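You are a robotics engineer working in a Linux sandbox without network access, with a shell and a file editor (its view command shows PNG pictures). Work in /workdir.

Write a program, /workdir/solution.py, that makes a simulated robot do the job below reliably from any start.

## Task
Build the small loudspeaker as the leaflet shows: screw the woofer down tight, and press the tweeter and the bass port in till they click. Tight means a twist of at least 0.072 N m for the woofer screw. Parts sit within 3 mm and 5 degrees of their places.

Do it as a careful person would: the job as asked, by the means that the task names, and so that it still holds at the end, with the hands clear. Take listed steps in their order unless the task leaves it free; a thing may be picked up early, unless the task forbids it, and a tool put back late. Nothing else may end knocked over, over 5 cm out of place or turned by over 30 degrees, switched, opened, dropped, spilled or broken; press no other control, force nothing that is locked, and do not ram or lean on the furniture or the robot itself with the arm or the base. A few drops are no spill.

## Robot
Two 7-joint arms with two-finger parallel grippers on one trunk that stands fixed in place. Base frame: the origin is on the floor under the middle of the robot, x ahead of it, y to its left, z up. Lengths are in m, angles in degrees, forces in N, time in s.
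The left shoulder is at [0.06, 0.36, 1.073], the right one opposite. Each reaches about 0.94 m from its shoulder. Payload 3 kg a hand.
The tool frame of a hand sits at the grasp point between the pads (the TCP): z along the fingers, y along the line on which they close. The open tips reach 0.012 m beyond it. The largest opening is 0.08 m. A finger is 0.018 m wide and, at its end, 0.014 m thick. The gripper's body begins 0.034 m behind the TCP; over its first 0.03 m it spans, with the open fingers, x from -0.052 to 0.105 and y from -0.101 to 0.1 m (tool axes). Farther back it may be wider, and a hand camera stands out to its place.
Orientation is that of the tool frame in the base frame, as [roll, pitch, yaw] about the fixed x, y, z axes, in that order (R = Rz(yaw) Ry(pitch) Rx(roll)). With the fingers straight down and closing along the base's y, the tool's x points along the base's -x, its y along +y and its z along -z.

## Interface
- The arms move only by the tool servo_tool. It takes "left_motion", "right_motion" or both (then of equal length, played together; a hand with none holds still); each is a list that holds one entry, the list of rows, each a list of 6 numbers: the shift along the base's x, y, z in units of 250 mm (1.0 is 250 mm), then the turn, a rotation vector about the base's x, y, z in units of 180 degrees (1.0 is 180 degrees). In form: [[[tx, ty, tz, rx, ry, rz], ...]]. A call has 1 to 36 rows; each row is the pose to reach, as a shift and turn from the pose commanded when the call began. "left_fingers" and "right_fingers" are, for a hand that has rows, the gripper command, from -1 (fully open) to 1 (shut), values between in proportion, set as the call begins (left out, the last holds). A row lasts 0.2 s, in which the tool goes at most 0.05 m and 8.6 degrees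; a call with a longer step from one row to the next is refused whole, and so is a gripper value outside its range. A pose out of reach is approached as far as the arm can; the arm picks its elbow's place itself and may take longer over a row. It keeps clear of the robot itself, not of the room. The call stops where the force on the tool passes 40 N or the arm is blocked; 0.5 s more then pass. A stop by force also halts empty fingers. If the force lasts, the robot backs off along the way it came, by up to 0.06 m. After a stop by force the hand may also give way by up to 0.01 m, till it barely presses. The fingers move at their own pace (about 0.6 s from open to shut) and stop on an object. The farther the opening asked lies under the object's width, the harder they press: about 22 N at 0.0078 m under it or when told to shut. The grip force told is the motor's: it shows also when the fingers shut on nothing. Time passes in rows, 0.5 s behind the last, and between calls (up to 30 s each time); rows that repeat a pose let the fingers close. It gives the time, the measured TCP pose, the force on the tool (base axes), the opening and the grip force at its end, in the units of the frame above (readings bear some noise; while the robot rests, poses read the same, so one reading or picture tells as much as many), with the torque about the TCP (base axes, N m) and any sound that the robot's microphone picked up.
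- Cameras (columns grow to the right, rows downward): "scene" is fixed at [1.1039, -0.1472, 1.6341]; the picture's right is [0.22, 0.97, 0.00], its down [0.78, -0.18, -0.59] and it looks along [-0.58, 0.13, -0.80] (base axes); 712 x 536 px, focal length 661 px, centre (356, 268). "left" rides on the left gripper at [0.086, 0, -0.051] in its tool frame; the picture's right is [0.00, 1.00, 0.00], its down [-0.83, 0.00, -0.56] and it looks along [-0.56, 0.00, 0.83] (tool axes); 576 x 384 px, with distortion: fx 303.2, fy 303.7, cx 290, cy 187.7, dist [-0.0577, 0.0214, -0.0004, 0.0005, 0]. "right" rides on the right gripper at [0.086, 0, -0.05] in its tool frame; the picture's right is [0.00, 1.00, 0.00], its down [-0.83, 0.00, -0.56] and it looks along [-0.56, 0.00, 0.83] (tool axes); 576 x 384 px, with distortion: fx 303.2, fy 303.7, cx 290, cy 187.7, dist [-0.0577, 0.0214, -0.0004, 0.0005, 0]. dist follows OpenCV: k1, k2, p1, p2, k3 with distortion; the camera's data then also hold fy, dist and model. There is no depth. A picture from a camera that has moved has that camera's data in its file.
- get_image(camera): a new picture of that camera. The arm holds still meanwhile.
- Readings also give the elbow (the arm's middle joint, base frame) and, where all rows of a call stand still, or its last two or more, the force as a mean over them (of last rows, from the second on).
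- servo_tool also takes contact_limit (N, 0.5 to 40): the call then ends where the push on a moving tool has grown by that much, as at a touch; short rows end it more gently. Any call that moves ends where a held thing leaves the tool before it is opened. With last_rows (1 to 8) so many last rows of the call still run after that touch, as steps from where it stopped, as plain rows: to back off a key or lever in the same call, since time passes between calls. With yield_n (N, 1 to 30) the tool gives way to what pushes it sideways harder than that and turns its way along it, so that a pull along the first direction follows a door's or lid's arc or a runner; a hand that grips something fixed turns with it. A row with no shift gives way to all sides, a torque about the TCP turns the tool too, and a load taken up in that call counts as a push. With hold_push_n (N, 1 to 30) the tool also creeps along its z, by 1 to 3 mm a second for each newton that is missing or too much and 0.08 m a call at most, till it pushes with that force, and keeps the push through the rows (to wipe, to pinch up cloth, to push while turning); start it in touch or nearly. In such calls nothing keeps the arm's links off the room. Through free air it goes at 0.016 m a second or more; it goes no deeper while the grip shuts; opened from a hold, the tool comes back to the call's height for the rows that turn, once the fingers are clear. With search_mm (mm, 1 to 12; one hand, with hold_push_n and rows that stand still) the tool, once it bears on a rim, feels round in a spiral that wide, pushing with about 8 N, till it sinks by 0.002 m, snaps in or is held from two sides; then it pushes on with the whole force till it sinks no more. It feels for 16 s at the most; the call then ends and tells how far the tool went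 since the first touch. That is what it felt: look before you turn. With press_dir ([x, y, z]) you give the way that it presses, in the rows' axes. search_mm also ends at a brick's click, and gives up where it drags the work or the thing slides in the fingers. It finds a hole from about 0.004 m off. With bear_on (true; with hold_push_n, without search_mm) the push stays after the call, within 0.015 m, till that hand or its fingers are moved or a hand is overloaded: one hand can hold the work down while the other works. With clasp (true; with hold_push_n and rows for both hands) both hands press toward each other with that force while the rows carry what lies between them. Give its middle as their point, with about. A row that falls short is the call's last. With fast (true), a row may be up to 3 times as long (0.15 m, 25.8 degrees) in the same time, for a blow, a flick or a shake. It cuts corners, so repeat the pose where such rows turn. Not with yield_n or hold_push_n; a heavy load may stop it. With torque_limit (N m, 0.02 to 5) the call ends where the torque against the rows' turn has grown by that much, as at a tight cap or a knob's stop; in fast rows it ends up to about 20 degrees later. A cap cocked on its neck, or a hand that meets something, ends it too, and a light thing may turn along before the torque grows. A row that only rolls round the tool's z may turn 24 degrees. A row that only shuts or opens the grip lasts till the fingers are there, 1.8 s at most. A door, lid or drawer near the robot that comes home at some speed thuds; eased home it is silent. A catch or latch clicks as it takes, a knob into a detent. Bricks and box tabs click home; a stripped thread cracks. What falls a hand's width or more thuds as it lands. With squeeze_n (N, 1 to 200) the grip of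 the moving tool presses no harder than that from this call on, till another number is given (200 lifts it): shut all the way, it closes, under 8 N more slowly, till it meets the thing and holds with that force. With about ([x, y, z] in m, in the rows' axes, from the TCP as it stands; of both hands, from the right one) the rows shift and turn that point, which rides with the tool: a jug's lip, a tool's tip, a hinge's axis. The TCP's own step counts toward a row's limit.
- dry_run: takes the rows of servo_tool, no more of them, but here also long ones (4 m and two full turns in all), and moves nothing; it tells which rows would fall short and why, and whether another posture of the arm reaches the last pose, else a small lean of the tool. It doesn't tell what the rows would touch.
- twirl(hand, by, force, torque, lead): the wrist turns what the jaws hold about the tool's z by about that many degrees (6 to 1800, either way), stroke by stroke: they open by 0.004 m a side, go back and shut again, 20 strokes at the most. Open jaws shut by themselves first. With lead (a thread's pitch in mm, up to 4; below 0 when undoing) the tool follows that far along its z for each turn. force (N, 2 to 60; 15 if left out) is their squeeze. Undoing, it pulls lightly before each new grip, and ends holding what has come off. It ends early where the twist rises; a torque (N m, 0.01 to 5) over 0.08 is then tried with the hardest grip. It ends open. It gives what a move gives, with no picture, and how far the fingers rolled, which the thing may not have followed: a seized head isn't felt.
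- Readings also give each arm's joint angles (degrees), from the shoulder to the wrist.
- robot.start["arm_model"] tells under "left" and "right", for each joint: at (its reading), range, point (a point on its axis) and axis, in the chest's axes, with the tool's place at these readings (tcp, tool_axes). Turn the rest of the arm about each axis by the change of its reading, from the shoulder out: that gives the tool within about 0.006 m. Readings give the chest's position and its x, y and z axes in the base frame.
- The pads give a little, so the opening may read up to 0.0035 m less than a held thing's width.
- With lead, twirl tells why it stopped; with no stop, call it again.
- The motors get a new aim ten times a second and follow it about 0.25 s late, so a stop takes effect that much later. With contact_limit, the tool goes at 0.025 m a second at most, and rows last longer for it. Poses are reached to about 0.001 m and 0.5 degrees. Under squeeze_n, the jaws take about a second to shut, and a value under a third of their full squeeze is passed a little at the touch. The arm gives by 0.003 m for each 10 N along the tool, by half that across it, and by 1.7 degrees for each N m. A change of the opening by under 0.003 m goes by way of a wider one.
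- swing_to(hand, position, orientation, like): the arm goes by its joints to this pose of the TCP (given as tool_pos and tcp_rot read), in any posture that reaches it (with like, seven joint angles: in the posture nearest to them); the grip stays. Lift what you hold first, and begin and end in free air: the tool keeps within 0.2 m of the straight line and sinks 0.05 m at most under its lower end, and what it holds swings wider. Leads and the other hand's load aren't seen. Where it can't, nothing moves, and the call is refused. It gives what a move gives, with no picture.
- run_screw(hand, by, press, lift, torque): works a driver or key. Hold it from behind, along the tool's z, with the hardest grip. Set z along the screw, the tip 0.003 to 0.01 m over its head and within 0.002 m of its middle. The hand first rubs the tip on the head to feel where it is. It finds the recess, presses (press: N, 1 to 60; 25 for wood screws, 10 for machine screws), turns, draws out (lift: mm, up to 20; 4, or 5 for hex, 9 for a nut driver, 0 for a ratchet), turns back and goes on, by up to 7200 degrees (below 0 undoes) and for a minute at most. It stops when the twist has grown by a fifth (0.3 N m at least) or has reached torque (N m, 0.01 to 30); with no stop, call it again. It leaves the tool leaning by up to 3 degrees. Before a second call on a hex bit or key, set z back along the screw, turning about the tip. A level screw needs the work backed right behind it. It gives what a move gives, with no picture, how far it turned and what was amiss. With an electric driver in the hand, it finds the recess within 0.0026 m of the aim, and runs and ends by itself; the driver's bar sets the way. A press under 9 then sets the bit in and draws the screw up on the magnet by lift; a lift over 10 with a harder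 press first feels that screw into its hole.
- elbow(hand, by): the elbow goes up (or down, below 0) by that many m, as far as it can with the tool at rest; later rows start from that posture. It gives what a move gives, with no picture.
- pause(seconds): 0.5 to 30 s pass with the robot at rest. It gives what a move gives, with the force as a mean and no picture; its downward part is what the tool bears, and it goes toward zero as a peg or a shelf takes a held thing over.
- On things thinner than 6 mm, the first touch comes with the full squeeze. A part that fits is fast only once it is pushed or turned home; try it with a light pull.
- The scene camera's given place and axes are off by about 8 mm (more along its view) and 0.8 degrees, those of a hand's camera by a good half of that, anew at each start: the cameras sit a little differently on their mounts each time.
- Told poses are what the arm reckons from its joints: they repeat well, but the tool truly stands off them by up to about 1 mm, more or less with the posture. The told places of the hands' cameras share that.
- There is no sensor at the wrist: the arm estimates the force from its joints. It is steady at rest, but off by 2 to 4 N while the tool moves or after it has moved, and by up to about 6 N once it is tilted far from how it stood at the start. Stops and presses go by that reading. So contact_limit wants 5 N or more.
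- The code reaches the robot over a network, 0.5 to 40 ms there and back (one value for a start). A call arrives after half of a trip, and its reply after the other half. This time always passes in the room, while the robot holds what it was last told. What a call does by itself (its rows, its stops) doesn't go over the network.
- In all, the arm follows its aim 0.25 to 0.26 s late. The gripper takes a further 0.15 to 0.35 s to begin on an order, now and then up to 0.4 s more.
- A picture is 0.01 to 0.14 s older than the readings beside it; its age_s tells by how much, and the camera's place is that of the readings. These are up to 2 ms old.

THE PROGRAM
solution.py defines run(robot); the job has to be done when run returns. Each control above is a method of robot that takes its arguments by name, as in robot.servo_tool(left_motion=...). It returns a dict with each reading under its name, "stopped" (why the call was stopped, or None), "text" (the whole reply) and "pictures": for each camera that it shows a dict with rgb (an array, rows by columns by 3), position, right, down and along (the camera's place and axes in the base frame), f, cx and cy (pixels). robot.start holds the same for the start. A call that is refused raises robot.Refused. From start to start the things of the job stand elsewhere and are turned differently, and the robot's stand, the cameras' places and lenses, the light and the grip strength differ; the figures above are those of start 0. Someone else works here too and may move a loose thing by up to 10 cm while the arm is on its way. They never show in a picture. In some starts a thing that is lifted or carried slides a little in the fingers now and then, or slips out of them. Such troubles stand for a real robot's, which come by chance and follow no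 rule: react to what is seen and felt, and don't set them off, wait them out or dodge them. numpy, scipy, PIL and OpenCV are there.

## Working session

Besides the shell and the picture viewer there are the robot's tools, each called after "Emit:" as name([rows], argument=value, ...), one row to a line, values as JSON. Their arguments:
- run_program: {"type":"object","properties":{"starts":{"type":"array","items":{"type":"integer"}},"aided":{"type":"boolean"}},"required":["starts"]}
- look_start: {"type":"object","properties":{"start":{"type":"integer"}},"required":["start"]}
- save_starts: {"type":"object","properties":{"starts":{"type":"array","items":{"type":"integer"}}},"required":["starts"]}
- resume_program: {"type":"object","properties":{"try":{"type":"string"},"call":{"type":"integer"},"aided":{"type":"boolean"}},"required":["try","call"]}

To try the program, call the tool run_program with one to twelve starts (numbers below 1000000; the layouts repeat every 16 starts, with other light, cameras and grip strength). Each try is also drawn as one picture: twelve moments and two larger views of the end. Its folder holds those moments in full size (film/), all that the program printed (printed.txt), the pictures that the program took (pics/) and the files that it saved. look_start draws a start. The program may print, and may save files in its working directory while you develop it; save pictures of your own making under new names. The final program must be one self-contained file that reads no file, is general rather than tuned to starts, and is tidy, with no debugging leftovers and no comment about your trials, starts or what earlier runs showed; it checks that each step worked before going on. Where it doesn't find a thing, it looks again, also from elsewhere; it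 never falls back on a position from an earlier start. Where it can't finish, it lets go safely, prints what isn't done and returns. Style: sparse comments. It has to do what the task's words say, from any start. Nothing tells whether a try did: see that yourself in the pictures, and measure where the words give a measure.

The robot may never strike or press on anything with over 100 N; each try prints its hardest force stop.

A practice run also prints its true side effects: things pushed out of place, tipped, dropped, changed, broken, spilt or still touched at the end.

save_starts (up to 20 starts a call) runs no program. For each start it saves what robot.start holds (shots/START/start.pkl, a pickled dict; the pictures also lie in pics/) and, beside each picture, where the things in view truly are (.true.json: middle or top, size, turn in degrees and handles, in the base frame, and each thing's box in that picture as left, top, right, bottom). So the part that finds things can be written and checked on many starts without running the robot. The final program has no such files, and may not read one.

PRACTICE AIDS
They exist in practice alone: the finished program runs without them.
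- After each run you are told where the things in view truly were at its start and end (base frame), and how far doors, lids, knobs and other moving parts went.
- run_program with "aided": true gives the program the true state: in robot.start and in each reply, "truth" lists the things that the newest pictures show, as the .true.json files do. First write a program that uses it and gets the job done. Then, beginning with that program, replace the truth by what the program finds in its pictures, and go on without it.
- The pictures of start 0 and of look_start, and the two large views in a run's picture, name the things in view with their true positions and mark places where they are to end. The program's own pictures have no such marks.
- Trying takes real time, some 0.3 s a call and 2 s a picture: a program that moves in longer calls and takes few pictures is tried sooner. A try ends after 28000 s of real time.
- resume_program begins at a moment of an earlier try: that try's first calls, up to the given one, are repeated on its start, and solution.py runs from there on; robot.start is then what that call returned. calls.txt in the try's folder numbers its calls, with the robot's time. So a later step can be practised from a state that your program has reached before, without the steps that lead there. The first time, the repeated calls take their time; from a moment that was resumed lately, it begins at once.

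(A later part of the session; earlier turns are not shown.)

```bash
cd /workdir && cat mk.sh && wc -l src/* dev/* && cat src/a_geometry.py src/b_planning.py
```

```text
#!/bin/bash
cd /workdir
case $1 in
 aided) cat src/[abc]_*.py dev/aided_eyes.py src/e_*.py dev/harness.py > solution.py;;
 dev) cat src/*.py dev/harness.py > solution.py;;
 final) cat src/*.py > solution.py;;
esac
python -m py_compile solution.py && wc -l solution.py
  222 src/a_geometry.py
  117 src/b_planning.py
  125 src/c_arm.py
  400 src/e_job.py
   50 dev/aided_eyes.py
   49 dev/base.py
   19 dev/cam.py
    6 dev/dbg.py
   19 dev/e1.py
   17 dev/e10.py
   18 dev/e11.py
   22 dev/e2.py
    8 dev/e3.py
   23 dev/e4.py
   11 dev/e4b.py
    6 dev/e4c.py
   12 dev/e4d.py
    8 dev/e4e.py
    6 dev/e4f.py
    7 dev/e4g.py
   11 dev/e5.py
   12 dev/e6.py
   13 dev/e7.py
   16 dev/e8.py
   18 dev/e9.py
   41 dev/fake.py
  110 dev/feas.py
   38 dev/feas2.py
   31 dev/harness.py
   14 dev/ortho.py
   20 dev/pv.py
   29 dev/t1.py
   47 dev/tw.py
   14 dev/view.py
   24 dev/x1.py
 1583 total
"""Builds the small loudspeaker: woofer, its four screws, tweeter and bass port."""
import itertools
from dataclasses import dataclass, field, replace

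import cv2
import numpy as np
from scipy.optimize import least_squares
from scipy.spatial.transform import Rotation

MM = 0.001
UP = np.array([0.0, 0.0, 1.0])
DOWN = np.diag([-1.0, 1.0, -1.0])


class Trouble(Exception):
    """A step that did not work."""


# ---------------------------------------------------------------- shapes

def turn(yaw=0.0, pitch=0.0, roll=0.0):
    return Rotation.from_euler('ZYX', [yaw, pitch, roll], degrees=True).as_matrix()


def axes(pose):
    """Tool axes of poses given as x, y, z, yaw, pitch, roll; all angles nil is straight down."""
    return Rotation.from_euler('ZYX', np.asarray(pose)[..., 3:], degrees=True).as_matrix() @ DOWN


def shifted(pose, by):
    return pose + np.concatenate([by, np.zeros(np.shape(by))], -1)


def grid(*ranges):
    return np.array(list(itertools.product(*ranges)), float)


def length(v):
    return np.linalg.norm(v, axis=-1)


@dataclass
class Solid:
    """An upright box or cylinder in a thing's frame."""
    middle: np.ndarray
    half: np.ndarray
    round: bool

    def distance(self, points):
        x, y, z = np.abs(points - self.middle).T
        q = [np.hypot(x, y) - self.half[0]] if self.round else [x - self.half[0], y - self.half[1]]
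        q = np.array(q + [z - self.half[2]])
        return np.sqrt((np.maximum(q, 0) ** 2).sum(0)) + np.minimum(q.max(0), 0)

    def rim(self):
        a, b = (np.linspace(-h, h, int(h / 0.004) + 2) for h in self.half[:2])
        if self.round:
            angles = np.linspace(0, 2 * np.pi, 3 * len(a) + 2, endpoint=False)
            ring = self.half[0] * np.c_[np.cos(angles), np.sin(angles)]
        else:
            ring = np.vstack([grid(a, b[[0, -1]]), grid(a[[0, -1]], b)])
        return self.middle + np.c_[ring, np.zeros(len(ring))]

    def surface(self):
        heights = np.linspace(-1, 1, int(self.half[2] / 0.004) + 2) * self.half[2]
        return np.vstack([self.rim() + UP * z for z in heights])


def box(x, y, low, high, at=(0, 0)):
    return Solid(np.array([*at, (low + high) / 2]) * MM, np.array([x, y, high - low]) * MM / 2, False)


def cylinder(across, low, high):
    return replace(box(across, across, low, high), round=True)


CORNERS = grid(*[(-1, 1)] * 3)
SOLIDS = {
    'cabinet': [box(110, 200, 0, 100)],
    'woofer': [cylinder(38, 0, 16), cylinder(48, 16, 34), box(74, 74, 34, 37), cylinder(58, 37, 46)],
    'tweeter': [cylinder(28, 0, 13), cylinder(42, 13, 25)],
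    'port': [cylinder(25, 0, 60), cylinder(36, 60, 65)],
    'screw': [cylinder(4, 0, 16), cylinder(8.5, 16, 20)],
    'driver': [cylinder(6, 0, 70), cylinder(22, 70, 86), box(16, 52, 96, 108), box(42, 42, 86, 220)],
    'stand': [box(105, 70, 0, 70)],
    'block': [box(144, 36, 0, 24)],
    'hand driver': [box(108, 34, 0, 31), box(100, 8, 8, 20, (100, 0))],
    'rack': [box(118, 222, 0, 18), box(118, 206, 18, 140)],
    'leaflet': [box(426, 308, -200, 0, (0, 154))],
    'table': [box(1400, 2000, -60, 0)],
    'wall': [box(4000, 1000, -1000, 1000, (0, 500))],
}


@dataclass(eq=False)
class Thing:
    kind: str
    p: np.ndarray
    R: np.ndarray = field(default_factory=turn)

    def world(self, points):
        return np.asarray(points) @ self.R.T + self.p

    def distance(self, points):
        local = (points - self.p) @ self.R
        return np.min([solid.distance(local) for solid in SOLIDS[self.kind]], 0)

    def surface(self):
        return self.world(np.vstack([solid.surface() for solid in SOLIDS[self.kind]]))

    def outline(self):
        """Points round its footprint, a little above the table, as balls."""
        points = self.world(np.vstack([solid.rim() for solid in SOLIDS[self.kind]]))
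        return as_balls(points * [1, 1, 0] + UP * (self.p[2] + 0.012))

    def bounds(self):
        corners = self.world(np.vstack([s.middle + CORNERS * s.half for s in SOLIDS[self.kind]]))
        return corners.min(0), corners.max(0)

    def within(self, p, R):
        """The same thing, told in the frame p, R."""
        return Thing(self.kind, (self.p - p) @ R, R.T @ self.R)

    def carried(self, p, R):
        return Thing(self.kind, R @ self.p + p, R @ self.R)

    @property
    def yaw(self):
        return np.degrees(np.arctan2(self.R[1, 0], self.R[0, 0]))

    @property
    def tilt(self):
        return np.degrees(np.arccos(np.clip(self.R[2, 2], -1, 1)))


def clearance(balls, things, far=0.02):
    """Least gap between sets of balls (..., n, 4) and the things."""
    flat = balls.reshape(-1, 4)
    x, y, z, r = np.ascontiguousarray(flat.T)
    reach = r + far
    gap = np.full(len(flat), far)
    for thing in things:
        low, high = thing.bounds()
        near = np.flatnonzero((z - reach < high[2]) & (x + reach > low[0]) & (x - reach < high[0])
                              & (y + reach > low[1]) & (y - reach < high[1]))
        if len(near):
            gap[near] = np.minimum(gap[near], thing.distance(flat[near, :3]) - r[near])
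    return gap.reshape(balls.shape[:-1]).min(-1)


def as_balls(points, radius=0.0):
    return np.concatenate([points, np.broadcast_to(radius, points.shape[:-1])[..., None]], -1)


def posed(balls, poses):
    """Balls of the tool frame at each of the poses."""
    poses = np.atleast_2d(poses)
    return as_balls(balls[:, :3] @ axes(poses).transpose(0, 2, 1) + poses[:, None, :3], balls[:, 3])


def hand_balls(opening):
    w = opening / 2 / MM
    rods = [((6, w + 3, 9), (6, w + 3, -3), 3), ((6, w + 11, 9), (6, w + 11, -3), 3),
            ((5, w + 12, -8), (5, w + 20, -24), 6), ((5, w + 20, -24), (5, w + 20, -32), 6),
            ((12, 4, -43), (12, 94, -43), 8), ((12, 92, -50), (15, 92, -106), 11)]
    rods = [(np.multiply(a, s), np.multiply(b, s), r) for a, b, r in rods
            for s in itertools.product((-1, 1), (-1, 1), (1,))]
    rods += [((0, -78, -62), (0, 78, -62), 25), ((0, -76, -92), (0, 76, -92), 28),
             ((0, 0, -140), (0, 0, -220), 52), ((0, 45, -132), (0, 70, -132), 25),
             ((30, 0, -84), (80, 0, -70), 12)]
    for y in (-9, 9):
        rods += [((-44, y, -54), (-44, y, -80), 8), ((-44, y, -54), (-26, y, -54), 8),
                 ((80, y, -64), (94, y, -54), 7), ((94, y, -54), (105, y, -70), 7)]
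    balls = []
    for a, b, r in rods:
        count = int(length(np.subtract(a, b)) / max(r * 0.8, 4)) + 2
        balls.append(as_balls(np.linspace(a, b, count), r))
    return np.vstack(balls) * MM


# ---------------------------------------------------------------- kinematics

class Chain:
    def __init__(self, model, chest):
        self.rest = np.radians(model['at'])
        self.limits = np.radians(model['range']) + np.radians([4, -4])
        self.limits[3, 0] = np.radians(38)
        self.points = np.array(model['point']) + chest
        self.axes = np.array(model['axis']) / length(model['axis'])[:, None]
        self.tcp = np.array(model['tcp']) + chest
        self.R = np.array(model['tool_axes']).T

    def forward(self, q):
        R, t = np.tile(np.eye(3), (len(q), 1, 1)), np.zeros((len(q), 3))
        points, hinges = [], []
        for j, (point, axis) in enumerate(zip(self.points, self.axes)):
            points.append(R @ point + t)
            hinges.append(R @ axis)
            R = R @ Rotation.from_rotvec(np.outer(q[:, j] - self.rest[j], axis)).as_matrix()
            t = points[-1] - R @ point
        return R @ self.tcp + t, R @ self.R, np.stack(points, 1), np.stack(hinges, 1)

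    def solve(self, poses, q, pose):
        """Joints that the arm takes on its way from q at pose to each of the poses, and which it reaches."""
        q = np.tile(q, (len(poses), 1))
        for share in np.minimum(np.arange(1, 25) / 14, 1):
            aim = pose + (poses - pose) * share
            p, R, points, hinges = self.forward(q)
            error = np.c_[aim[:, :3] - p, 0.3 * Rotation.from_matrix(axes(aim) @ R.transpose(0, 2, 1)).as_rotvec()]
            J = np.concatenate([np.cross(hinges, p[:, None] - points), 0.3 * hinges], 2)
            step = (J @ np.linalg.solve(J.transpose(0, 2, 1) @ J + 3e-4 * np.eye(6), error[..., None]))[..., 0]
            step *= np.minimum(1, 0.5 / np.abs(step).max(1).clip(1e-9))[:, None]
            q = np.clip(q + step, *self.limits.T)
        return q, length(error) < 0.7 * MM

    def balls(self, q):
        _, _, points, hinges = self.forward(q)
        wrist, side = points[:, 5], hinges[:, 5]
        back = hinges[:, 4] * np.sign((hinges[:, 4] * (points[:, 3] - wrist)).sum(1))[:, None]
        spots = [(0, 0, 55), (50, 0, 55), (85, 0, 50), (90, 70, 45), (70, 140, 45), (20, 210, 65), (0, 280, 65)]
        centres = [wrist + (a * side + b * back) * MM for a, b, _ in spots] + [points[:, 3], points[:, 2]]
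        return as_balls(np.stack(centres, 1), np.array([r for *_, r in spots] + [85, 85]) * MM)


# ---------------------------------------------------------------- planning

@dataclass
class Grip:
    """Where the fingers take a kind of thing (mm) and how far the hand may lean (degrees)."""
    point: tuple
    width: float
    opening: float
    depths: tuple
    pitch: float
    skew: float
    across: tuple = ()
    along: tuple = (0,)


GRIPS = {
    'woofer': Grip((0, 0, 42), 58, 76, (8.5,), 0, 0),
    'tweeter': Grip((0, 0, 19), 42, 58, (5,), 30, 0),
    'port': Grip((0, 0, 62), 36, 50, (3,), 30, 0),
    'screw': Grip((0, 0, 18), 8.5, 19, (5.5, 8), 50, 24, (), (0, -3.5, 3.5)),
    'driver': Grip((0, 0, 194), 42, 64, (0,), 0, 0, (0, 90)),
    'block': Grip((0, 0, 17), 36, 48, (6,), 30, 8, (0,), (0, -30, 30, -55, 55)),
    'cabinet': Grip((0, 89.7, 94), 20.5, 30, (3,), 20, 0, (0,)),
}
SAFE = 4 * MM
HOVER = np.array([0, 0, 0.03])
EYE = np.array([0.086, 0.0, -0.05])


def effort(poses):
    return (poses[:, 4] / 40) ** 2 + (poses[:, 5] / 16) ** 2


def grasps(thing):
    """Poses from which the fingers can close on a thing, and what speaks against each."""
    grip = GRIPS[thing.kind]
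    pitches = [p for p in range(-40, 51, 5) if abs(p) <= grip.pitch]
    rolls = [r for r in range(-24, 25, 8) if abs(r) <= grip.skew]
    yaws = [a + b for a in grip.across for b in (0, 180)] or range(0, 360, 10)
    along, depth, yaw, pitch, roll = grid(grip.along, grip.depths, np.add(yaws, thing.yaw), pitches, rolls).T
    aside = np.c_[np.cos(np.radians(yaw)), np.sin(np.radians(yaw)), 0 * yaw] * along[:, None]
    poses = np.c_[thing.world(np.array(grip.point) * MM) + aside * MM, yaw, pitch, roll]
    poses = shifted(poses, -axes(poses)[:, :, 2] * depth[:, None] * MM)
    return poses, effort(poses) + 0.2 * (depth - grip.depths[0]) + np.abs(along) / max(*grip.along, 1)


def choose(arms, poses, costs, balls, things, table, watch=None, count=1):
    """The best of the poses that an arm reaches without touching anything: (arm, pose) pairs."""
    order = np.argsort(costs, kind='stable')
    found = []
    for start in range(0, len(order), 400):
        chunk = order[start:start + 400]
        if len(found) >= count and costs[chunk[0]] > found[count - 1][0]:
            break
        for sparse in (7, 1):
            placed = posed(balls[::sparse], poses[chunk])
            gap = np.minimum(clearance(placed, things, 0.012), clearance(placed, [table]) + 2.5 * MM)
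            chunk, gap = chunk[gap >= SAFE], gap[gap >= SAFE]
            if not len(chunk):
                break
        if len(chunk) and watch is not None:
            eyes = posed(as_balls(EYE[None]), shifted(poses[chunk], HOVER))[:, 0, :3]
            seen = clearance(as_balls(np.linspace(watch, eyes, 24, axis=1)), things) > 3 * MM
            chunk, gap = chunk[seen], gap[seen]
        for arm in arms if len(chunk) else ():
            own = arm.unwound(poses[chunk])
            strain = arm.strain(own, things + [table])
            total = costs[chunk] + (0.012 - gap) / (3 * MM) + strain + np.abs(own[:, 3] - arm.pose[3]) / 600
            found += [(t, arm, pose) for t, pose in zip(total, own) if np.isfinite(t)]
        found.sort(key=lambda entry: entry[0])
    return [entry[1:] for entry in found[:count]]


def between(a, b, step=0.01, degrees=4.0):
    count = int(max(length(b[:3] - a[:3]) / step, length(b[3:] - a[3:]) / degrees)) + 1
    return np.linspace(a, b, count + 1)[1:]


def route(arm, goal, balls, things):
    """Corners of the lowest free way to a pose: straight up, across, straight down."""
    start = arm.pose
    middle = (start + goal) / 2
    toward = arm.chain.points[0] - middle[:3]
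    detours = [[], [shifted(middle, toward * [0.2, 0.2, 0]) * [1, 1, 1, 1, 0, 0]],
               [shifted(start, toward * [0.25, 0.25, 0])], [shifted(goal, toward * [0.25, 0.25, 0])]]
    for detour in detours:
        for height in np.arange(min(start[2], goal[2]), 1.26, 0.015):
            corners = [np.r_[c[:2], max(c[2], height), c[3:]] for c in (start, *detour, goal)]
            way = np.vstack([between(a, b) for a, b in zip(corners, corners[1:])])
            if clearance(posed(balls, way), things).min() < 0.012:
                continue
            if np.isfinite(arm.strain(np.vstack([corners, way[::3]]), things)).all():
                return corners + [goal]
    raise Trouble('no free way for the %s arm' % arm.side)


def placings(held, pose, spot, yaws):
    """Tool poses that stand a held thing upright on a spot, turned to each of the yaws."""
    thing = held.carried(pose[:3], axes(pose))
    lean = np.cross(thing.R[:, 2], UP)
    level = Rotation.from_rotvec(lean / max(length(lean), 1e-9) * np.radians(thing.tilt)).as_matrix()
    upright = replace(thing, R=level @ thing.R)
    R = np.array([turn(yaw - upright.yaw) @ level @ axes(pose) for yaw in yaws])
    return np.c_[spot - R @ held.p, Rotation.from_matrix(R @ DOWN).as_euler('ZYX', degrees=True)]


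def viewing(eye, yaw, pitch):
    """The tool pose that puts the hand's camera at a place."""
    pose = np.r_[eye, yaw, pitch, 0.0]
    return shifted(pose, -axes(pose) @ EYE)


def viewing_point(point, distance, yaw, pitch):
    along = axes([0, 0, 0, yaw, pitch, 0]) @ [-0.56, 0, 0.83]
    return viewing(point - distance * along, yaw, pitch)
```

```bash
cd /workdir && cat src/c_arm.py src/e_job.py
```

```text
# ---------------------------------------------------------------- the arms

class Arm:
    def __init__(self, robot, side, readings):
        self.robot, self.side, self.readings = robot, side, readings
        self.sign = 1 if side == 'left' else -1
        self.chain = Chain(robot.start['arm_model'][side], np.array(robot.start['chest position']))
        self.held = None

    def read(self, name):
        return np.array(self.readings['%s_%s' % (self.side, name)], float)

    @property
    def pose(self):
        R = Rotation.from_euler('xyz', self.read('tcp_rot'), degrees=True).as_matrix()
        angles = Rotation.from_matrix(R @ DOWN).as_euler('ZYX', degrees=True)
        return self.unwound(np.r_[self.read('tool_pos'), angles])

    @property
    def joints(self):
        return np.radians(self.read('joint angles'))

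    def unwound(self, poses):
        """The same poses with the yaw inside the wrist's range."""
        poses = np.array(poses, float)
        low = -180 - 85 * self.sign
        poses[..., 3] = (poses[..., 3] - low) % 360 + low
        return poses

    def strain(self, poses, things):
        """How awkward each pose is; infinite where it is out of reach or the arm would touch."""
        q, reached = self.chain.solve(poses, self.joints, self.pose)
        spare = np.degrees(np.minimum(q - self.chain.limits[:, 0], self.chain.limits[:, 1] - q)).min(1)
        bend = np.degrees(np.abs(q[:, 5]))
        gap = clearance(self.chain.balls(q), things, 0.03)
        cost = np.maximum(0, 12 - spare) / 8 + np.maximum(0, 20 - bend) / 8 + (0.03 - gap) / 0.015
        cost += (q[:, 2] / 0.9) ** 2 + np.maximum(0, 0.1 - self.sign * poses[:, 1]) * 2 + 0.3 * (self.sign > 0)
        return np.where(reached & (gap > SAFE), cost, np.inf)

    @property
    def opening(self):
        return float(self.read('grip_width'))

    @property
    def load(self):
        """What the hand holds, in the base frame."""
        return self.held.carried(self.pose[:3], axes(self.pose))

    def balls(self):
        return np.vstack([hand_balls(self.opening)] + ([as_balls(self.held.surface())] if self.held else []))

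    def servo(self, poses, opening=None, **options):
        start, poses = self.pose, np.atleast_2d(poses)
        turns = Rotation.from_matrix(axes(poses) @ axes(start).T).as_rotvec() / np.pi
        options[self.side + '_motion'] = [np.c_[(poses[:, :3] - start[:3]) / 0.25, turns].tolist()]
        if opening is not None:
            options[self.side + '_fingers'] = float(np.clip(1 - opening / 0.04, -1, 1))
        reply = self.robot.servo_tool(**options)
        self.readings.update(reply)
        if self.held and (self.opening < 2 * MM or 'left the tool' in str(reply['stopped'])):
            kind, self.held = self.held.kind, None
            raise Trouble('the %s left the fingers' % kind)
        return reply

    def move(self, *corners, step=0.04, opening=None):
        rows, last = [], self.pose
        for corner in corners:
            if length(corner - last) > 1e-4:
                rows += [*between(last, corner, step, 6.3), corner]
            last = corner
        rows = rows[:-1] or [last]
        for first in range(0, len(rows), 26):
            stopped = self.servo(rows[first:first + 26], opening)['stopped']
            if stopped:
                raise Trouble('the %s arm was stopped: %s' % (self.side, stopped))
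        if length(self.pose[:3] - last[:3]) > 6 * MM or length(self.pose[3:] - last[3:]) > 4:
            raise Trouble('the %s arm fell short' % self.side)

    def straighten(self):
        """Brings the elbow back over the shoulder."""
        if abs(self.joints[2]) > np.radians(10):
            plain = self.chain.solve(self.pose[None], np.radians([0, -10, 0, 110, 0, 80, 0]), self.pose)[0][0]
            self.readings.update(self.robot.swing_to(
                hand=self.side, position=self.read('tool_pos').tolist(), orientation=self.read('tcp_rot').tolist(),
                like=np.degrees(plain).tolist()))

    def rise(self, by, step=0.015):
        self.servo(between(self.pose, shifted(self.pose, UP * by), step))

    def sink(self, spot, stages=3):
        """Brings the foot of the held thing down to a spot in steps, each taking up the last one's error."""
        for z in np.linspace(self.load.p[2], spot[2], stages + 1)[1:]:
            error = np.r_[spot[:2], z] - self.load.p
            if length(error[:2]) < 0.3 * MM:
                error[:2] = 0
            self.servo(between(self.pose, shifted(self.pose, error), 4 * MM))

    def feel(self, by, step=1.2 * MM, limit=7.0):
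        """Shifts the hand until something is in the way; tells whether it got all the way."""
        goal = self.pose[:3] + by
        for _ in range(6):
            start = self.pose
            stopped = self.servo(between(start, shifted(start, by), max(step, length(by) / 34)),
                                 contact_limit=limit)['stopped']
            by = UP * (goal[2] - self.pose[2])
            if -by[2] < (0.5 if stopped else 1.8) * MM:
                return True
            if not stopped or 'passed its limit' in stopped or start[2] - self.pose[2] < 0.4 * MM:
                break
        return False

    def fingers(self, opening):
        for _ in range(3):
            before = self.opening
            self.servo([self.pose] * 5, opening)
            if abs(self.opening - opening) < MM or opening == 0 and self.read('grasp_force') > 12 \
                    and abs(self.opening - before) < 0.5 * MM:
                break

    def picture(self):
        reply = self.robot.get_image(camera=self.side)
        self.readings.update(reply)
        return reply['pictures'][self.side]


# ---------------------------------------------------------------- the job

SCREW_HOLES = grid((-31, 31), (-31, 31)) * MM
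SEATS = {'woofer': (0, 0, 66), 'tweeter': (0, 67.5, 87), 'port': (0, -67.5, 40)}
FLANGE = 0.103
PARKED = {'left': [0.50, 0.31, 1.29, 0, 0, 0], 'right': [0.48, -0.38, 1.20, 0, 0, 0]}


class Job:
    def __init__(self, robot):
        self.robot = robot
        self.readings = dict(robot.start)
        self.arms = self.right, self.left = [Arm(robot, side, self.readings) for side in ('right', 'left')]
        self.things = []
        self.filled = set()
        self.tight = set()
        self.fitted = set()
        self.homes = {}
        self.floor = None

    def one(self, kind):
        found = [thing for thing in self.things if thing.kind == kind]
        if not found:
            raise Trouble('the %s is not in sight' % kind)
        return found[0]

    def riders(self):
        """The parts that sit in the cabinet."""
        cabinet = self.one('cabinet')
        seats = [(kind, np.array(SEATS[kind]) * MM) for kind in self.fitted]
        seats += [('screw', np.r_[SCREW_HOLES[i], FLANGE - (0.016 if i in self.tight else 0.011)]) for i in self.filled]
        return [Thing(kind, cabinet.world(seat), cabinet.R) for kind, seat in seats]

    def obstacles(self, *without):
        things = [thing for thing in self.things if thing not in without and thing.kind != 'table']
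        return things + (self.riders() if self.one('cabinet') not in without else [])

    def travel(self, arm, goal, opening=None):
        for other in self.arms:
            if other is not arm:
                self.park(other)
        self.go(arm, goal, opening)

    def go(self, arm, goal, opening=None):
        balls = arm.balls() if opening is None else np.vstack([arm.balls(), hand_balls(opening)])
        corners = route(arm, arm.unwound(goal), balls, self.obstacles() + [self.one('table')])
        if corners[0][2] > arm.pose[2] + MM:
            arm.move(corners[0], step=0.02)
        arm.move(*corners[1:], step=0.025 if arm.held else 0.04, opening=opening)

    def park(self, arm):
        if length(arm.pose[:3] - PARKED[arm.side][:3]) > 0.02:
            self.go(arm, np.array(PARKED[arm.side], float))
            arm.straighten()

    # -------------------------------------------------------- looking round

    def overview(self):
        for arm in self.arms:
            arm.move(np.r_[arm.pose[:2], max(arm.pose[2], 1.08), arm.pose[3:]])
        self.left.move(np.array(PARKED['left'], float))
        self.right.move(viewing([0.46, -0.02, 1.22], 0, 20))
        self.eyes.find_cabinet(self.right)

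    def survey(self):
        for arm in self.arms:
            middle = self.one('cabinet').p * [1, 1, 0]
            for x, y, yaw, pitch in ((-0.14, 0.11, 15, 15), (0.02, 0.17, 90, 20), (0.14, 0.13, 150, 35),
                                     (0.20, 0.02, 180, 42)):
                eye = middle + [x, y * arm.sign, 1.14]
                arm.move(viewing(eye, -arm.sign * yaw, pitch))
                self.eyes.add_view(arm)
            if arm is self.right:
                arm.move(np.array(PARKED['right'], float))
        self.eyes.map_things()
        self.floor = cv2.convexHull(np.vstack([thing.outline()[:, :2] for thing in self.things
                                               if thing.kind not in ('table', 'wall')]).astype(np.float32))

    def calibrate(self):
        top = self.one('cabinet').world([0, 0, 0.1])
        for arm in self.arms[::-1]:
            for yaw, pitch in ((170, 25), (90, -5), (0, 25), (-40, 0)):
                turns = grid(range(-30, 31, 10), range(-10, 11, 5))
                poses = np.array([viewing_point(top, 0.17, -arm.sign * yaw + a, pitch + b) for a, b in turns])
                for _, pose in choose([arm], poses, length(turns / 20), arm.balls() + [0, 0, 0, 0.012],
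                                      self.obstacles(), self.one('table')):
                    self.travel(arm, pose)
                    self.eyes.add_view(arm)
        self.eyes.calibrate()

    # -------------------------------------------------------- handling

    def ways_to_take(self, thing, things=None, count=1):
        grip = GRIPS[thing.kind]
        things = self.obstacles(thing) if things is None else [other for other in things if other is not thing]
        return choose(self.arms, *grasps(thing), hand_balls(grip.opening * MM), things,
                      self.one('table'), thing.world(np.array(grip.point) * MM), count)

    def take(self, thing, way=None):
        grip = GRIPS[thing.kind]
        for _ in range(4):
            ways, way = [way] if way else self.ways_to_take(thing), None
            if not ways:
                raise Trouble('no way to take the %s' % thing.kind)
            arm, pose = ways[0]
            self.travel(arm, shifted(pose, HOVER), grip.opening * MM)
            before = replace(thing)
            self.eyes.locate(arm, thing)
            point = np.array(grip.point) * MM
            shift = thing.world(point) - before.world(point)
            if length(shift) < 4 * MM:
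                break
        else:
            raise Trouble('the %s is not where it was seen' % thing.kind)
        pose = shifted(pose, shift)
        if not all(arm.feel(pose[:3] + UP * above - arm.pose[:3], 4 * MM, 9) for above in (6 * MM, 0)):
            raise Trouble('something is in the way at the %s' % thing.kind)
        arm.fingers(0)
        if not -4.5 * MM < arm.opening - grip.width * MM < 2 * MM:
            arm.fingers(grip.opening * MM)
            raise Trouble('the fingers missed the %s' % thing.kind)
        arm.held = thing.within(arm.pose[:3], axes(arm.pose))
        arm.held.p[1] -= arm.held.world(point)[1]
        if thing.kind != 'cabinet':
            self.things.remove(thing)
        arm.picture()
        return arm

    def release(self, arm):
        thing, arm.held = arm.load, None
        arm.fingers(min(0.08, arm.opening + 0.011))
        arm.rise(0.03, 0.01)
        return thing

    def way_to_place(self, arm, spot, yaws, lifts=(0,)):
        """The best pose to let go in, and how far above the spot the thing then is."""
        balls = hand_balls(min(0.08, arm.opening + 0.011))
        for lift in lifts:
            poses = placings(arm.held, arm.pose, spot + UP * lift, yaws)
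            ways = choose([arm], poses, np.zeros(len(poses)), balls - [0, 0, 0, 2.5 * MM], self.obstacles(),
                          replace(self.one('table'), p=self.one('table').p - UP * 2.5 * MM))
            if ways:
                return placings(arm.held, ways[0][1], spot, [arm.held.carried(np.zeros(3), axes(ways[0][1])).yaw])[0], lift
        raise Trouble('no way to place the %s' % arm.held.kind)

    def aim(self, arm, spot, yaw, hover):
        """Looks at the held thing and its place from close by; gives the pose that stands it there."""
        for _ in range(3):
            self.eyes.locate_held(arm)
            pose = arm.unwound(placings(arm.held, arm.pose, spot(), [yaw()])[0])
            if length(pose[:2] - arm.pose[:2]) < 3 * MM and abs(pose[2] + hover - arm.pose[2]) < 6 * MM:
                return pose
            self.go(arm, shifted(pose, UP * hover))
        raise Trouble('could not line up the %s' % arm.held.kind)

    def insert(self, arm, rim, depth):
        """Lowers the foot of a held thing that deep into the hole whose mouth is at rim."""
        R = turn(arm.pose[3])
        for x, y in ((0, 0), (1.3, 0), (-1.3, 0), (0, 1.3), (0, -1.3), (2.6, 0), (-2.6, 0), (1.5, 1.5), (-1.5, -1.5),
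                     (1.5, -1.5), (-1.5, 1.5)):
            arm.sink(rim + R @ [x * MM, y * MM, 0] + UP * 2 * MM)
            if x or y:
                print('   insert', arm.held.kind, x, y, ((arm.load.p - rim) * 1000).round(1))
            if arm.feel(UP * (rim[2] - min(depth, 6 * MM) - arm.load.p[2])):
                if depth > 7 * MM:
                    arm.feel(UP * (rim[2] - depth - arm.load.p[2]), 3 * MM)
                return
            arm.rise(0.012)
        raise Trouble('the %s did not go in' % arm.held.kind)

    def fit(self, kind):
        arm = self.take(self.one(kind))
        cabinet = self.one('cabinet')
        seat = np.array(SEATS[kind]) * MM
        rim = 0.1 - seat[2]
        steps = range(0, 360, 90 if kind == 'woofer' else 15)
        pose, lift = self.way_to_place(arm, cabinet.world(seat), np.add(steps, cabinet.yaw), np.arange(0, 0.02, 2 * MM))
        offset = arm.held.carried(pose[:3], axes(pose)).yaw - cabinet.yaw
        self.travel(arm, shifted(pose, UP * (rim + 0.015)))
        self.aim(arm, lambda: cabinet.world(seat), lambda: cabinet.yaw + offset, rim + 0.015)
        self.insert(arm, cabinet.world(seat + UP * rim), rim - lift + (MM if lift == 0 else 0))
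        self.release(arm)
        self.fitted.add(kind)
        return arm

    def press_home(self, arm, kind):
        cabinet = self.one('cabinet')
        top = cabinet.world(np.array(SEATS[kind]) * MM + UP * SOLIDS[kind][-1].surface()[:, 2].max())
        pose = np.r_[top + UP * 0.012, arm.unwound([0, 0, 0, cabinet.yaw - 90 * arm.sign, 0, 0])[3:]]
        self.travel(arm, shifted(pose, UP * 0.02), 0.022)
        self.eyes.locate(arm, cabinet)
        arm.feel(top + UP * 0.017 - arm.pose[:3], 3 * MM)
        heard = False
        for _ in range(12):
            reply = arm.servo(np.linspace(arm.pose, shifted(arm.pose, -UP * 1.5 * MM), 4)[1:])
            heard = 'snap' in reply['text']
            if heard or reply['stopped'] or arm.read('wrist_force')[2] > 28:
                break
        arm.rise(0.03)
        arm.picture()
        if not heard:
            raise Trouble('the %s did not click' % kind)

    def set_screw(self, screw):
        arm = self.take(screw)
        cabinet = self.one('cabinet')
        hole = min(set(range(4)) - self.filled, key=lambda i: length(cabinet.world([*SCREW_HOLES[i], 0]) - screw.p))
        seat = np.r_[SCREW_HOLES[hole], FLANGE - 0.011]
        pose, lift = self.way_to_place(arm, cabinet.world(seat), range(0, 360, 8), np.arange(2, 7) * MM)
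        yaw = arm.held.carried(pose[:3], axes(pose)).yaw
        self.travel(arm, shifted(pose, UP * 0.024))
        self.aim(arm, lambda: cabinet.world(seat), lambda: yaw, 0.024)
        self.insert(arm, cabinet.world(seat + UP * 0.011), 0.011 - lift)
        self.release(arm)
        self.eyes.screw_height(arm, hole)
        self.filled.add(hole)

    def free_spot(self, thing, things, keep_free):
        """The nearest place on the table for a thing, out of the way of some balls."""
        reach = range(-450, 451, 15)
        moves = grid(reach, reach, (0, -90, 90) if thing.kind == 'block' else (0,))
        tried = 0
        for x, y, angle in moves[np.argsort(length(moves), kind='stable')]:
            goal = Thing(thing.kind, thing.p + [x * MM, y * MM, 0], turn(angle) @ thing.R)
            if cv2.pointPolygonTest(self.floor, tuple(goal.p[:2]), True) < 0.015:
                continue
            outline = goal.outline()
            if min(cv2.pointPolygonTest(self.floor, tuple(p), True) for p in outline[::4, :2]) < -0.01 \
                    or clearance(outline, things) < 0.015 or clearance(keep_free, [goal]) < 0.015:
                continue
            tried += 1
            if self.ways_to_take(goal, things):
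                return goal
            if tried > 40:
                break
        return None

    def room_plans(self, target):
        """Ways to get at a thing, best first: where the cabinet goes, what else must go and what must stay free."""
        cabinet = self.one('cabinet')
        loose = [thing for thing in self.things if thing.kind in ('port', 'tweeter', 'block')
                 and thing is not target and self.ways_to_take(thing)]
        fixed = self.obstacles(cabinet, target, *loose)
        poses, costs = grasps(target)
        hands = posed(hand_balls(GRIPS[target.kind].opening * MM)[::4], poses)
        usable = np.flatnonzero((clearance(hands, fixed) > SAFE + 3 * MM) & (clearance(hands, [self.one('table')]) > MM))
        usable = usable[::len(usable) // 400 + 1]
        if not len(usable):
            return []
        hands, costs = hands[usable], costs[usable]
        in_way = np.array([clearance(hands, [thing]) < SAFE + 3 * MM for thing in loose], bool).reshape(-1, len(hands))
        plans = []
        reach = range(-90, 91, 15)
        for move in grid(reach, reach, (0, -12, 12, -24, 24)) if 'tweeter' not in self.fitted else np.zeros((1, 3)):
            steps = [Thing('cabinet', cabinet.p + [x * MM, y * MM, 0], turn(angle) @ cabinet.R)
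                     for x, y, angle in np.outer(np.linspace(0.2, 1, 6), move)]
            swept = np.vstack([step.outline() for step in steps])
            hit, cost = in_way, np.where(in_way.any(0), costs, np.inf)
            if move.any():
                if clearance(swept, fixed + [target]) < 0.01 or min(
                        cv2.pointPolygonTest(self.floor, tuple(p), True) for p in steps[-1].outline()[::4, :2]) < -0.02:
                    continue
                hit = in_way | np.array([clearance(swept, [thing]) < 0.012 for thing in loose], bool)[:, None]
                cost = costs + 2 + length(move * [1, 1, 3]) / 40
            cost = cost + np.array([3 if thing.kind == 'block' else 1.5 for thing in loose]) @ hit
            cost[clearance(hands, steps[-1:]) < SAFE + 6 * MM] = np.inf
            for i in np.argsort(cost)[:1 if move.any() else 30:3]:
                if np.isfinite(cost[i]):
                    plans.append((cost[i], steps[-1] if move.any() else cabinet,
                                  [thing for thing, gone in zip(loose, hit[:, i]) if gone], np.vstack([hands[i], swept])))
        return sorted(plans, key=lambda plan: plan[0])

    def make_room(self, target):
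        cabinet = self.one('cabinet')
        for _, place, movers, keep_free in self.room_plans(target)[:40]:
            things, moves = self.obstacles(cabinet, *movers) + [place], []
            for thing in movers:
                moves.append((thing, self.free_spot(thing, things + [cabinet], keep_free)))
                if moves[-1][1] is None:
                    break
                things.append(moves[-1][1])
            else:
                if place is not cabinet:
                    moves.append((cabinet, place))
                if moves and self.ways_to_take(target, things) and (place is cabinet or self.way_to_drag(place)):
                    for thing, goal in moves:
                        print('moving', thing.kind, (goal.p - thing.p).round(3), round(goal.yaw - thing.yaw))
                        self.homes.setdefault(thing.kind, replace(thing))
                        self.shift(thing, goal)
                    return
        raise Trouble('no room to take the %s' % target.kind)

    def way_to_drag(self, goal):
        cabinet = self.one('cabinet')
        for arm, pose in self.ways_to_take(cabinet, count=20):
            end = arm.unwound(placings(cabinet.within(pose[:3], axes(pose)), pose, goal.p, [goal.yaw])[0])
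            way = between(pose, end)
            if abs(end[3] - pose[3]) < 90 and np.isfinite(arm.strain(way, self.obstacles(cabinet))).all() \
                    and clearance(posed(hand_balls(0.03), way), self.obstacles(cabinet)).min() > 2 * SAFE:
                return arm, pose
        return None

    def shift(self, thing, goal):
        arm = self.take(thing, self.way_to_drag(goal) if thing.kind == 'cabinet' else None)
        pose = arm.unwound(placings(arm.held, arm.pose, goal.p, [goal.yaw])[0])
        if thing.kind == 'cabinet':
            arm.move(pose, step=4 * MM)
            thing.p, thing.R = goal.p, goal.R
            arm.held = None
            arm.fingers(GRIPS['cabinet'].opening * MM)
            arm.rise(0.04, 0.01)
        else:
            turns = (0, 180) if thing.kind == 'block' else range(0, 360, 15)
            pose, _ = self.way_to_place(arm, goal.p, np.add(turns, goal.yaw))
            self.travel(arm, shifted(pose, UP * 0.015))
            arm.feel(-UP * 0.0155, 2 * MM)
            thing = self.release(arm)
            self.things.append(thing)
        self.eyes.locate(arm, thing)

    def put_back(self):
        for kind in ('cabinet', 'block'):
            if kind in self.homes:
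                thing, home = self.one(kind), self.homes[kind]
                if length(thing.p - home.p) > 0.03 or abs((thing.yaw - home.yaw + 90) % 180 - 90) > 15:
                    print('back', kind)
                    self.shift(thing, home)

    def set_screws(self):
        while len(self.filled) < 4:
            screws = [thing for thing in self.things if thing.kind == 'screw']
            if not screws:
                raise Trouble('a screw is not in sight')
            free = [(effort(ways[0][1][None])[0], i) for i, ways in enumerate(map(self.ways_to_take, screws)) if ways]
            if free:
                self.set_screw(screws[min(free)[1]])
            else:
                for screw in screws:
                    try:
                        self.make_room(screw)
                        break
                    except Trouble:
                        if screw is screws[-1]:
                            raise

    def drive(self, arm, hole):
        cabinet = self.one('cabinet')
        recess = np.r_[SCREW_HOLES[hole], FLANGE + 0.009]
        pose, _ = self.way_to_place(arm, cabinet.world(recess), range(0, 360, 15))
        yaw = arm.held.carried(pose[:3], axes(pose)).yaw
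        self.travel(arm, shifted(pose, UP * 0.014))
        self.aim(arm, lambda: cabinet.world(recess), lambda: yaw, 0.014)
        arm.sink(cabinet.world(recess) + UP * 2 * MM)
        arm.feel(-UP * 8 * MM, limit=6)
        top, stops, loaded, log = arm.pose[2], [], False, []
        for _ in range(12):
            feed = np.outer(np.arange(1, 31), -UP) * (0.09 if loaded else 0.11) * MM
            loaded = not arm.servo([shifted(arm.pose, by) for by in feed], contact_limit=10 if loaded else 16)['stopped']
            log.append((round((top - arm.pose[2]) * 1000, 1), int(not loaded), float(arm.read('ft_torque')[2]), *self.eyes.screw_yaw(hole)))
            if not loaded and top - arm.pose[2] > 3.2 * MM:
                stops.append(arm.pose[2])
                if len(stops) > 1 and stops[-2] - stops[-1] < 0.7 * MM:
                    break
        print('   drive', hole, round((cabinet.world(recess)[2] - arm.load.p[2]) * 1000, 1), str(log).replace('np.float64', '').replace(' ', ''))
        arm.rise(0.028)
        self.tight.add(hole)

    def drive_screws(self):
        driver = self.one('driver')
        home = driver.within(self.one('stand').p, self.one('stand').R)
        arm = self.take(driver)
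        arm.rise(0.08)
        for hole in (0, 3, 1, 2):
            self.drive(arm, hole)
        stand = self.one('stand')
        pose, _ = self.way_to_place(arm, stand.world(home.p), [stand.yaw + home.yaw])
        self.travel(arm, shifted(pose, UP * 0.08))
        self.aim(arm, lambda: stand.world(home.p), lambda: stand.yaw + home.yaw, 0.08)
        self.insert(arm, stand.world(home.p) + UP * 0.064, 0.064)
        self.things.append(self.release(arm))

    def build(self):
        self.overview()
        self.survey()
        self.calibrate()
        self.fit('woofer')
        self.set_screws()
        self.put_back()
        self.drive_screws()
        for kind in ('tweeter', 'port'):
            self.press_home(self.fit(kind), kind)
        for arm in self.arms:
            self.park(arm)


def run(robot):
    Job(robot).build()
```

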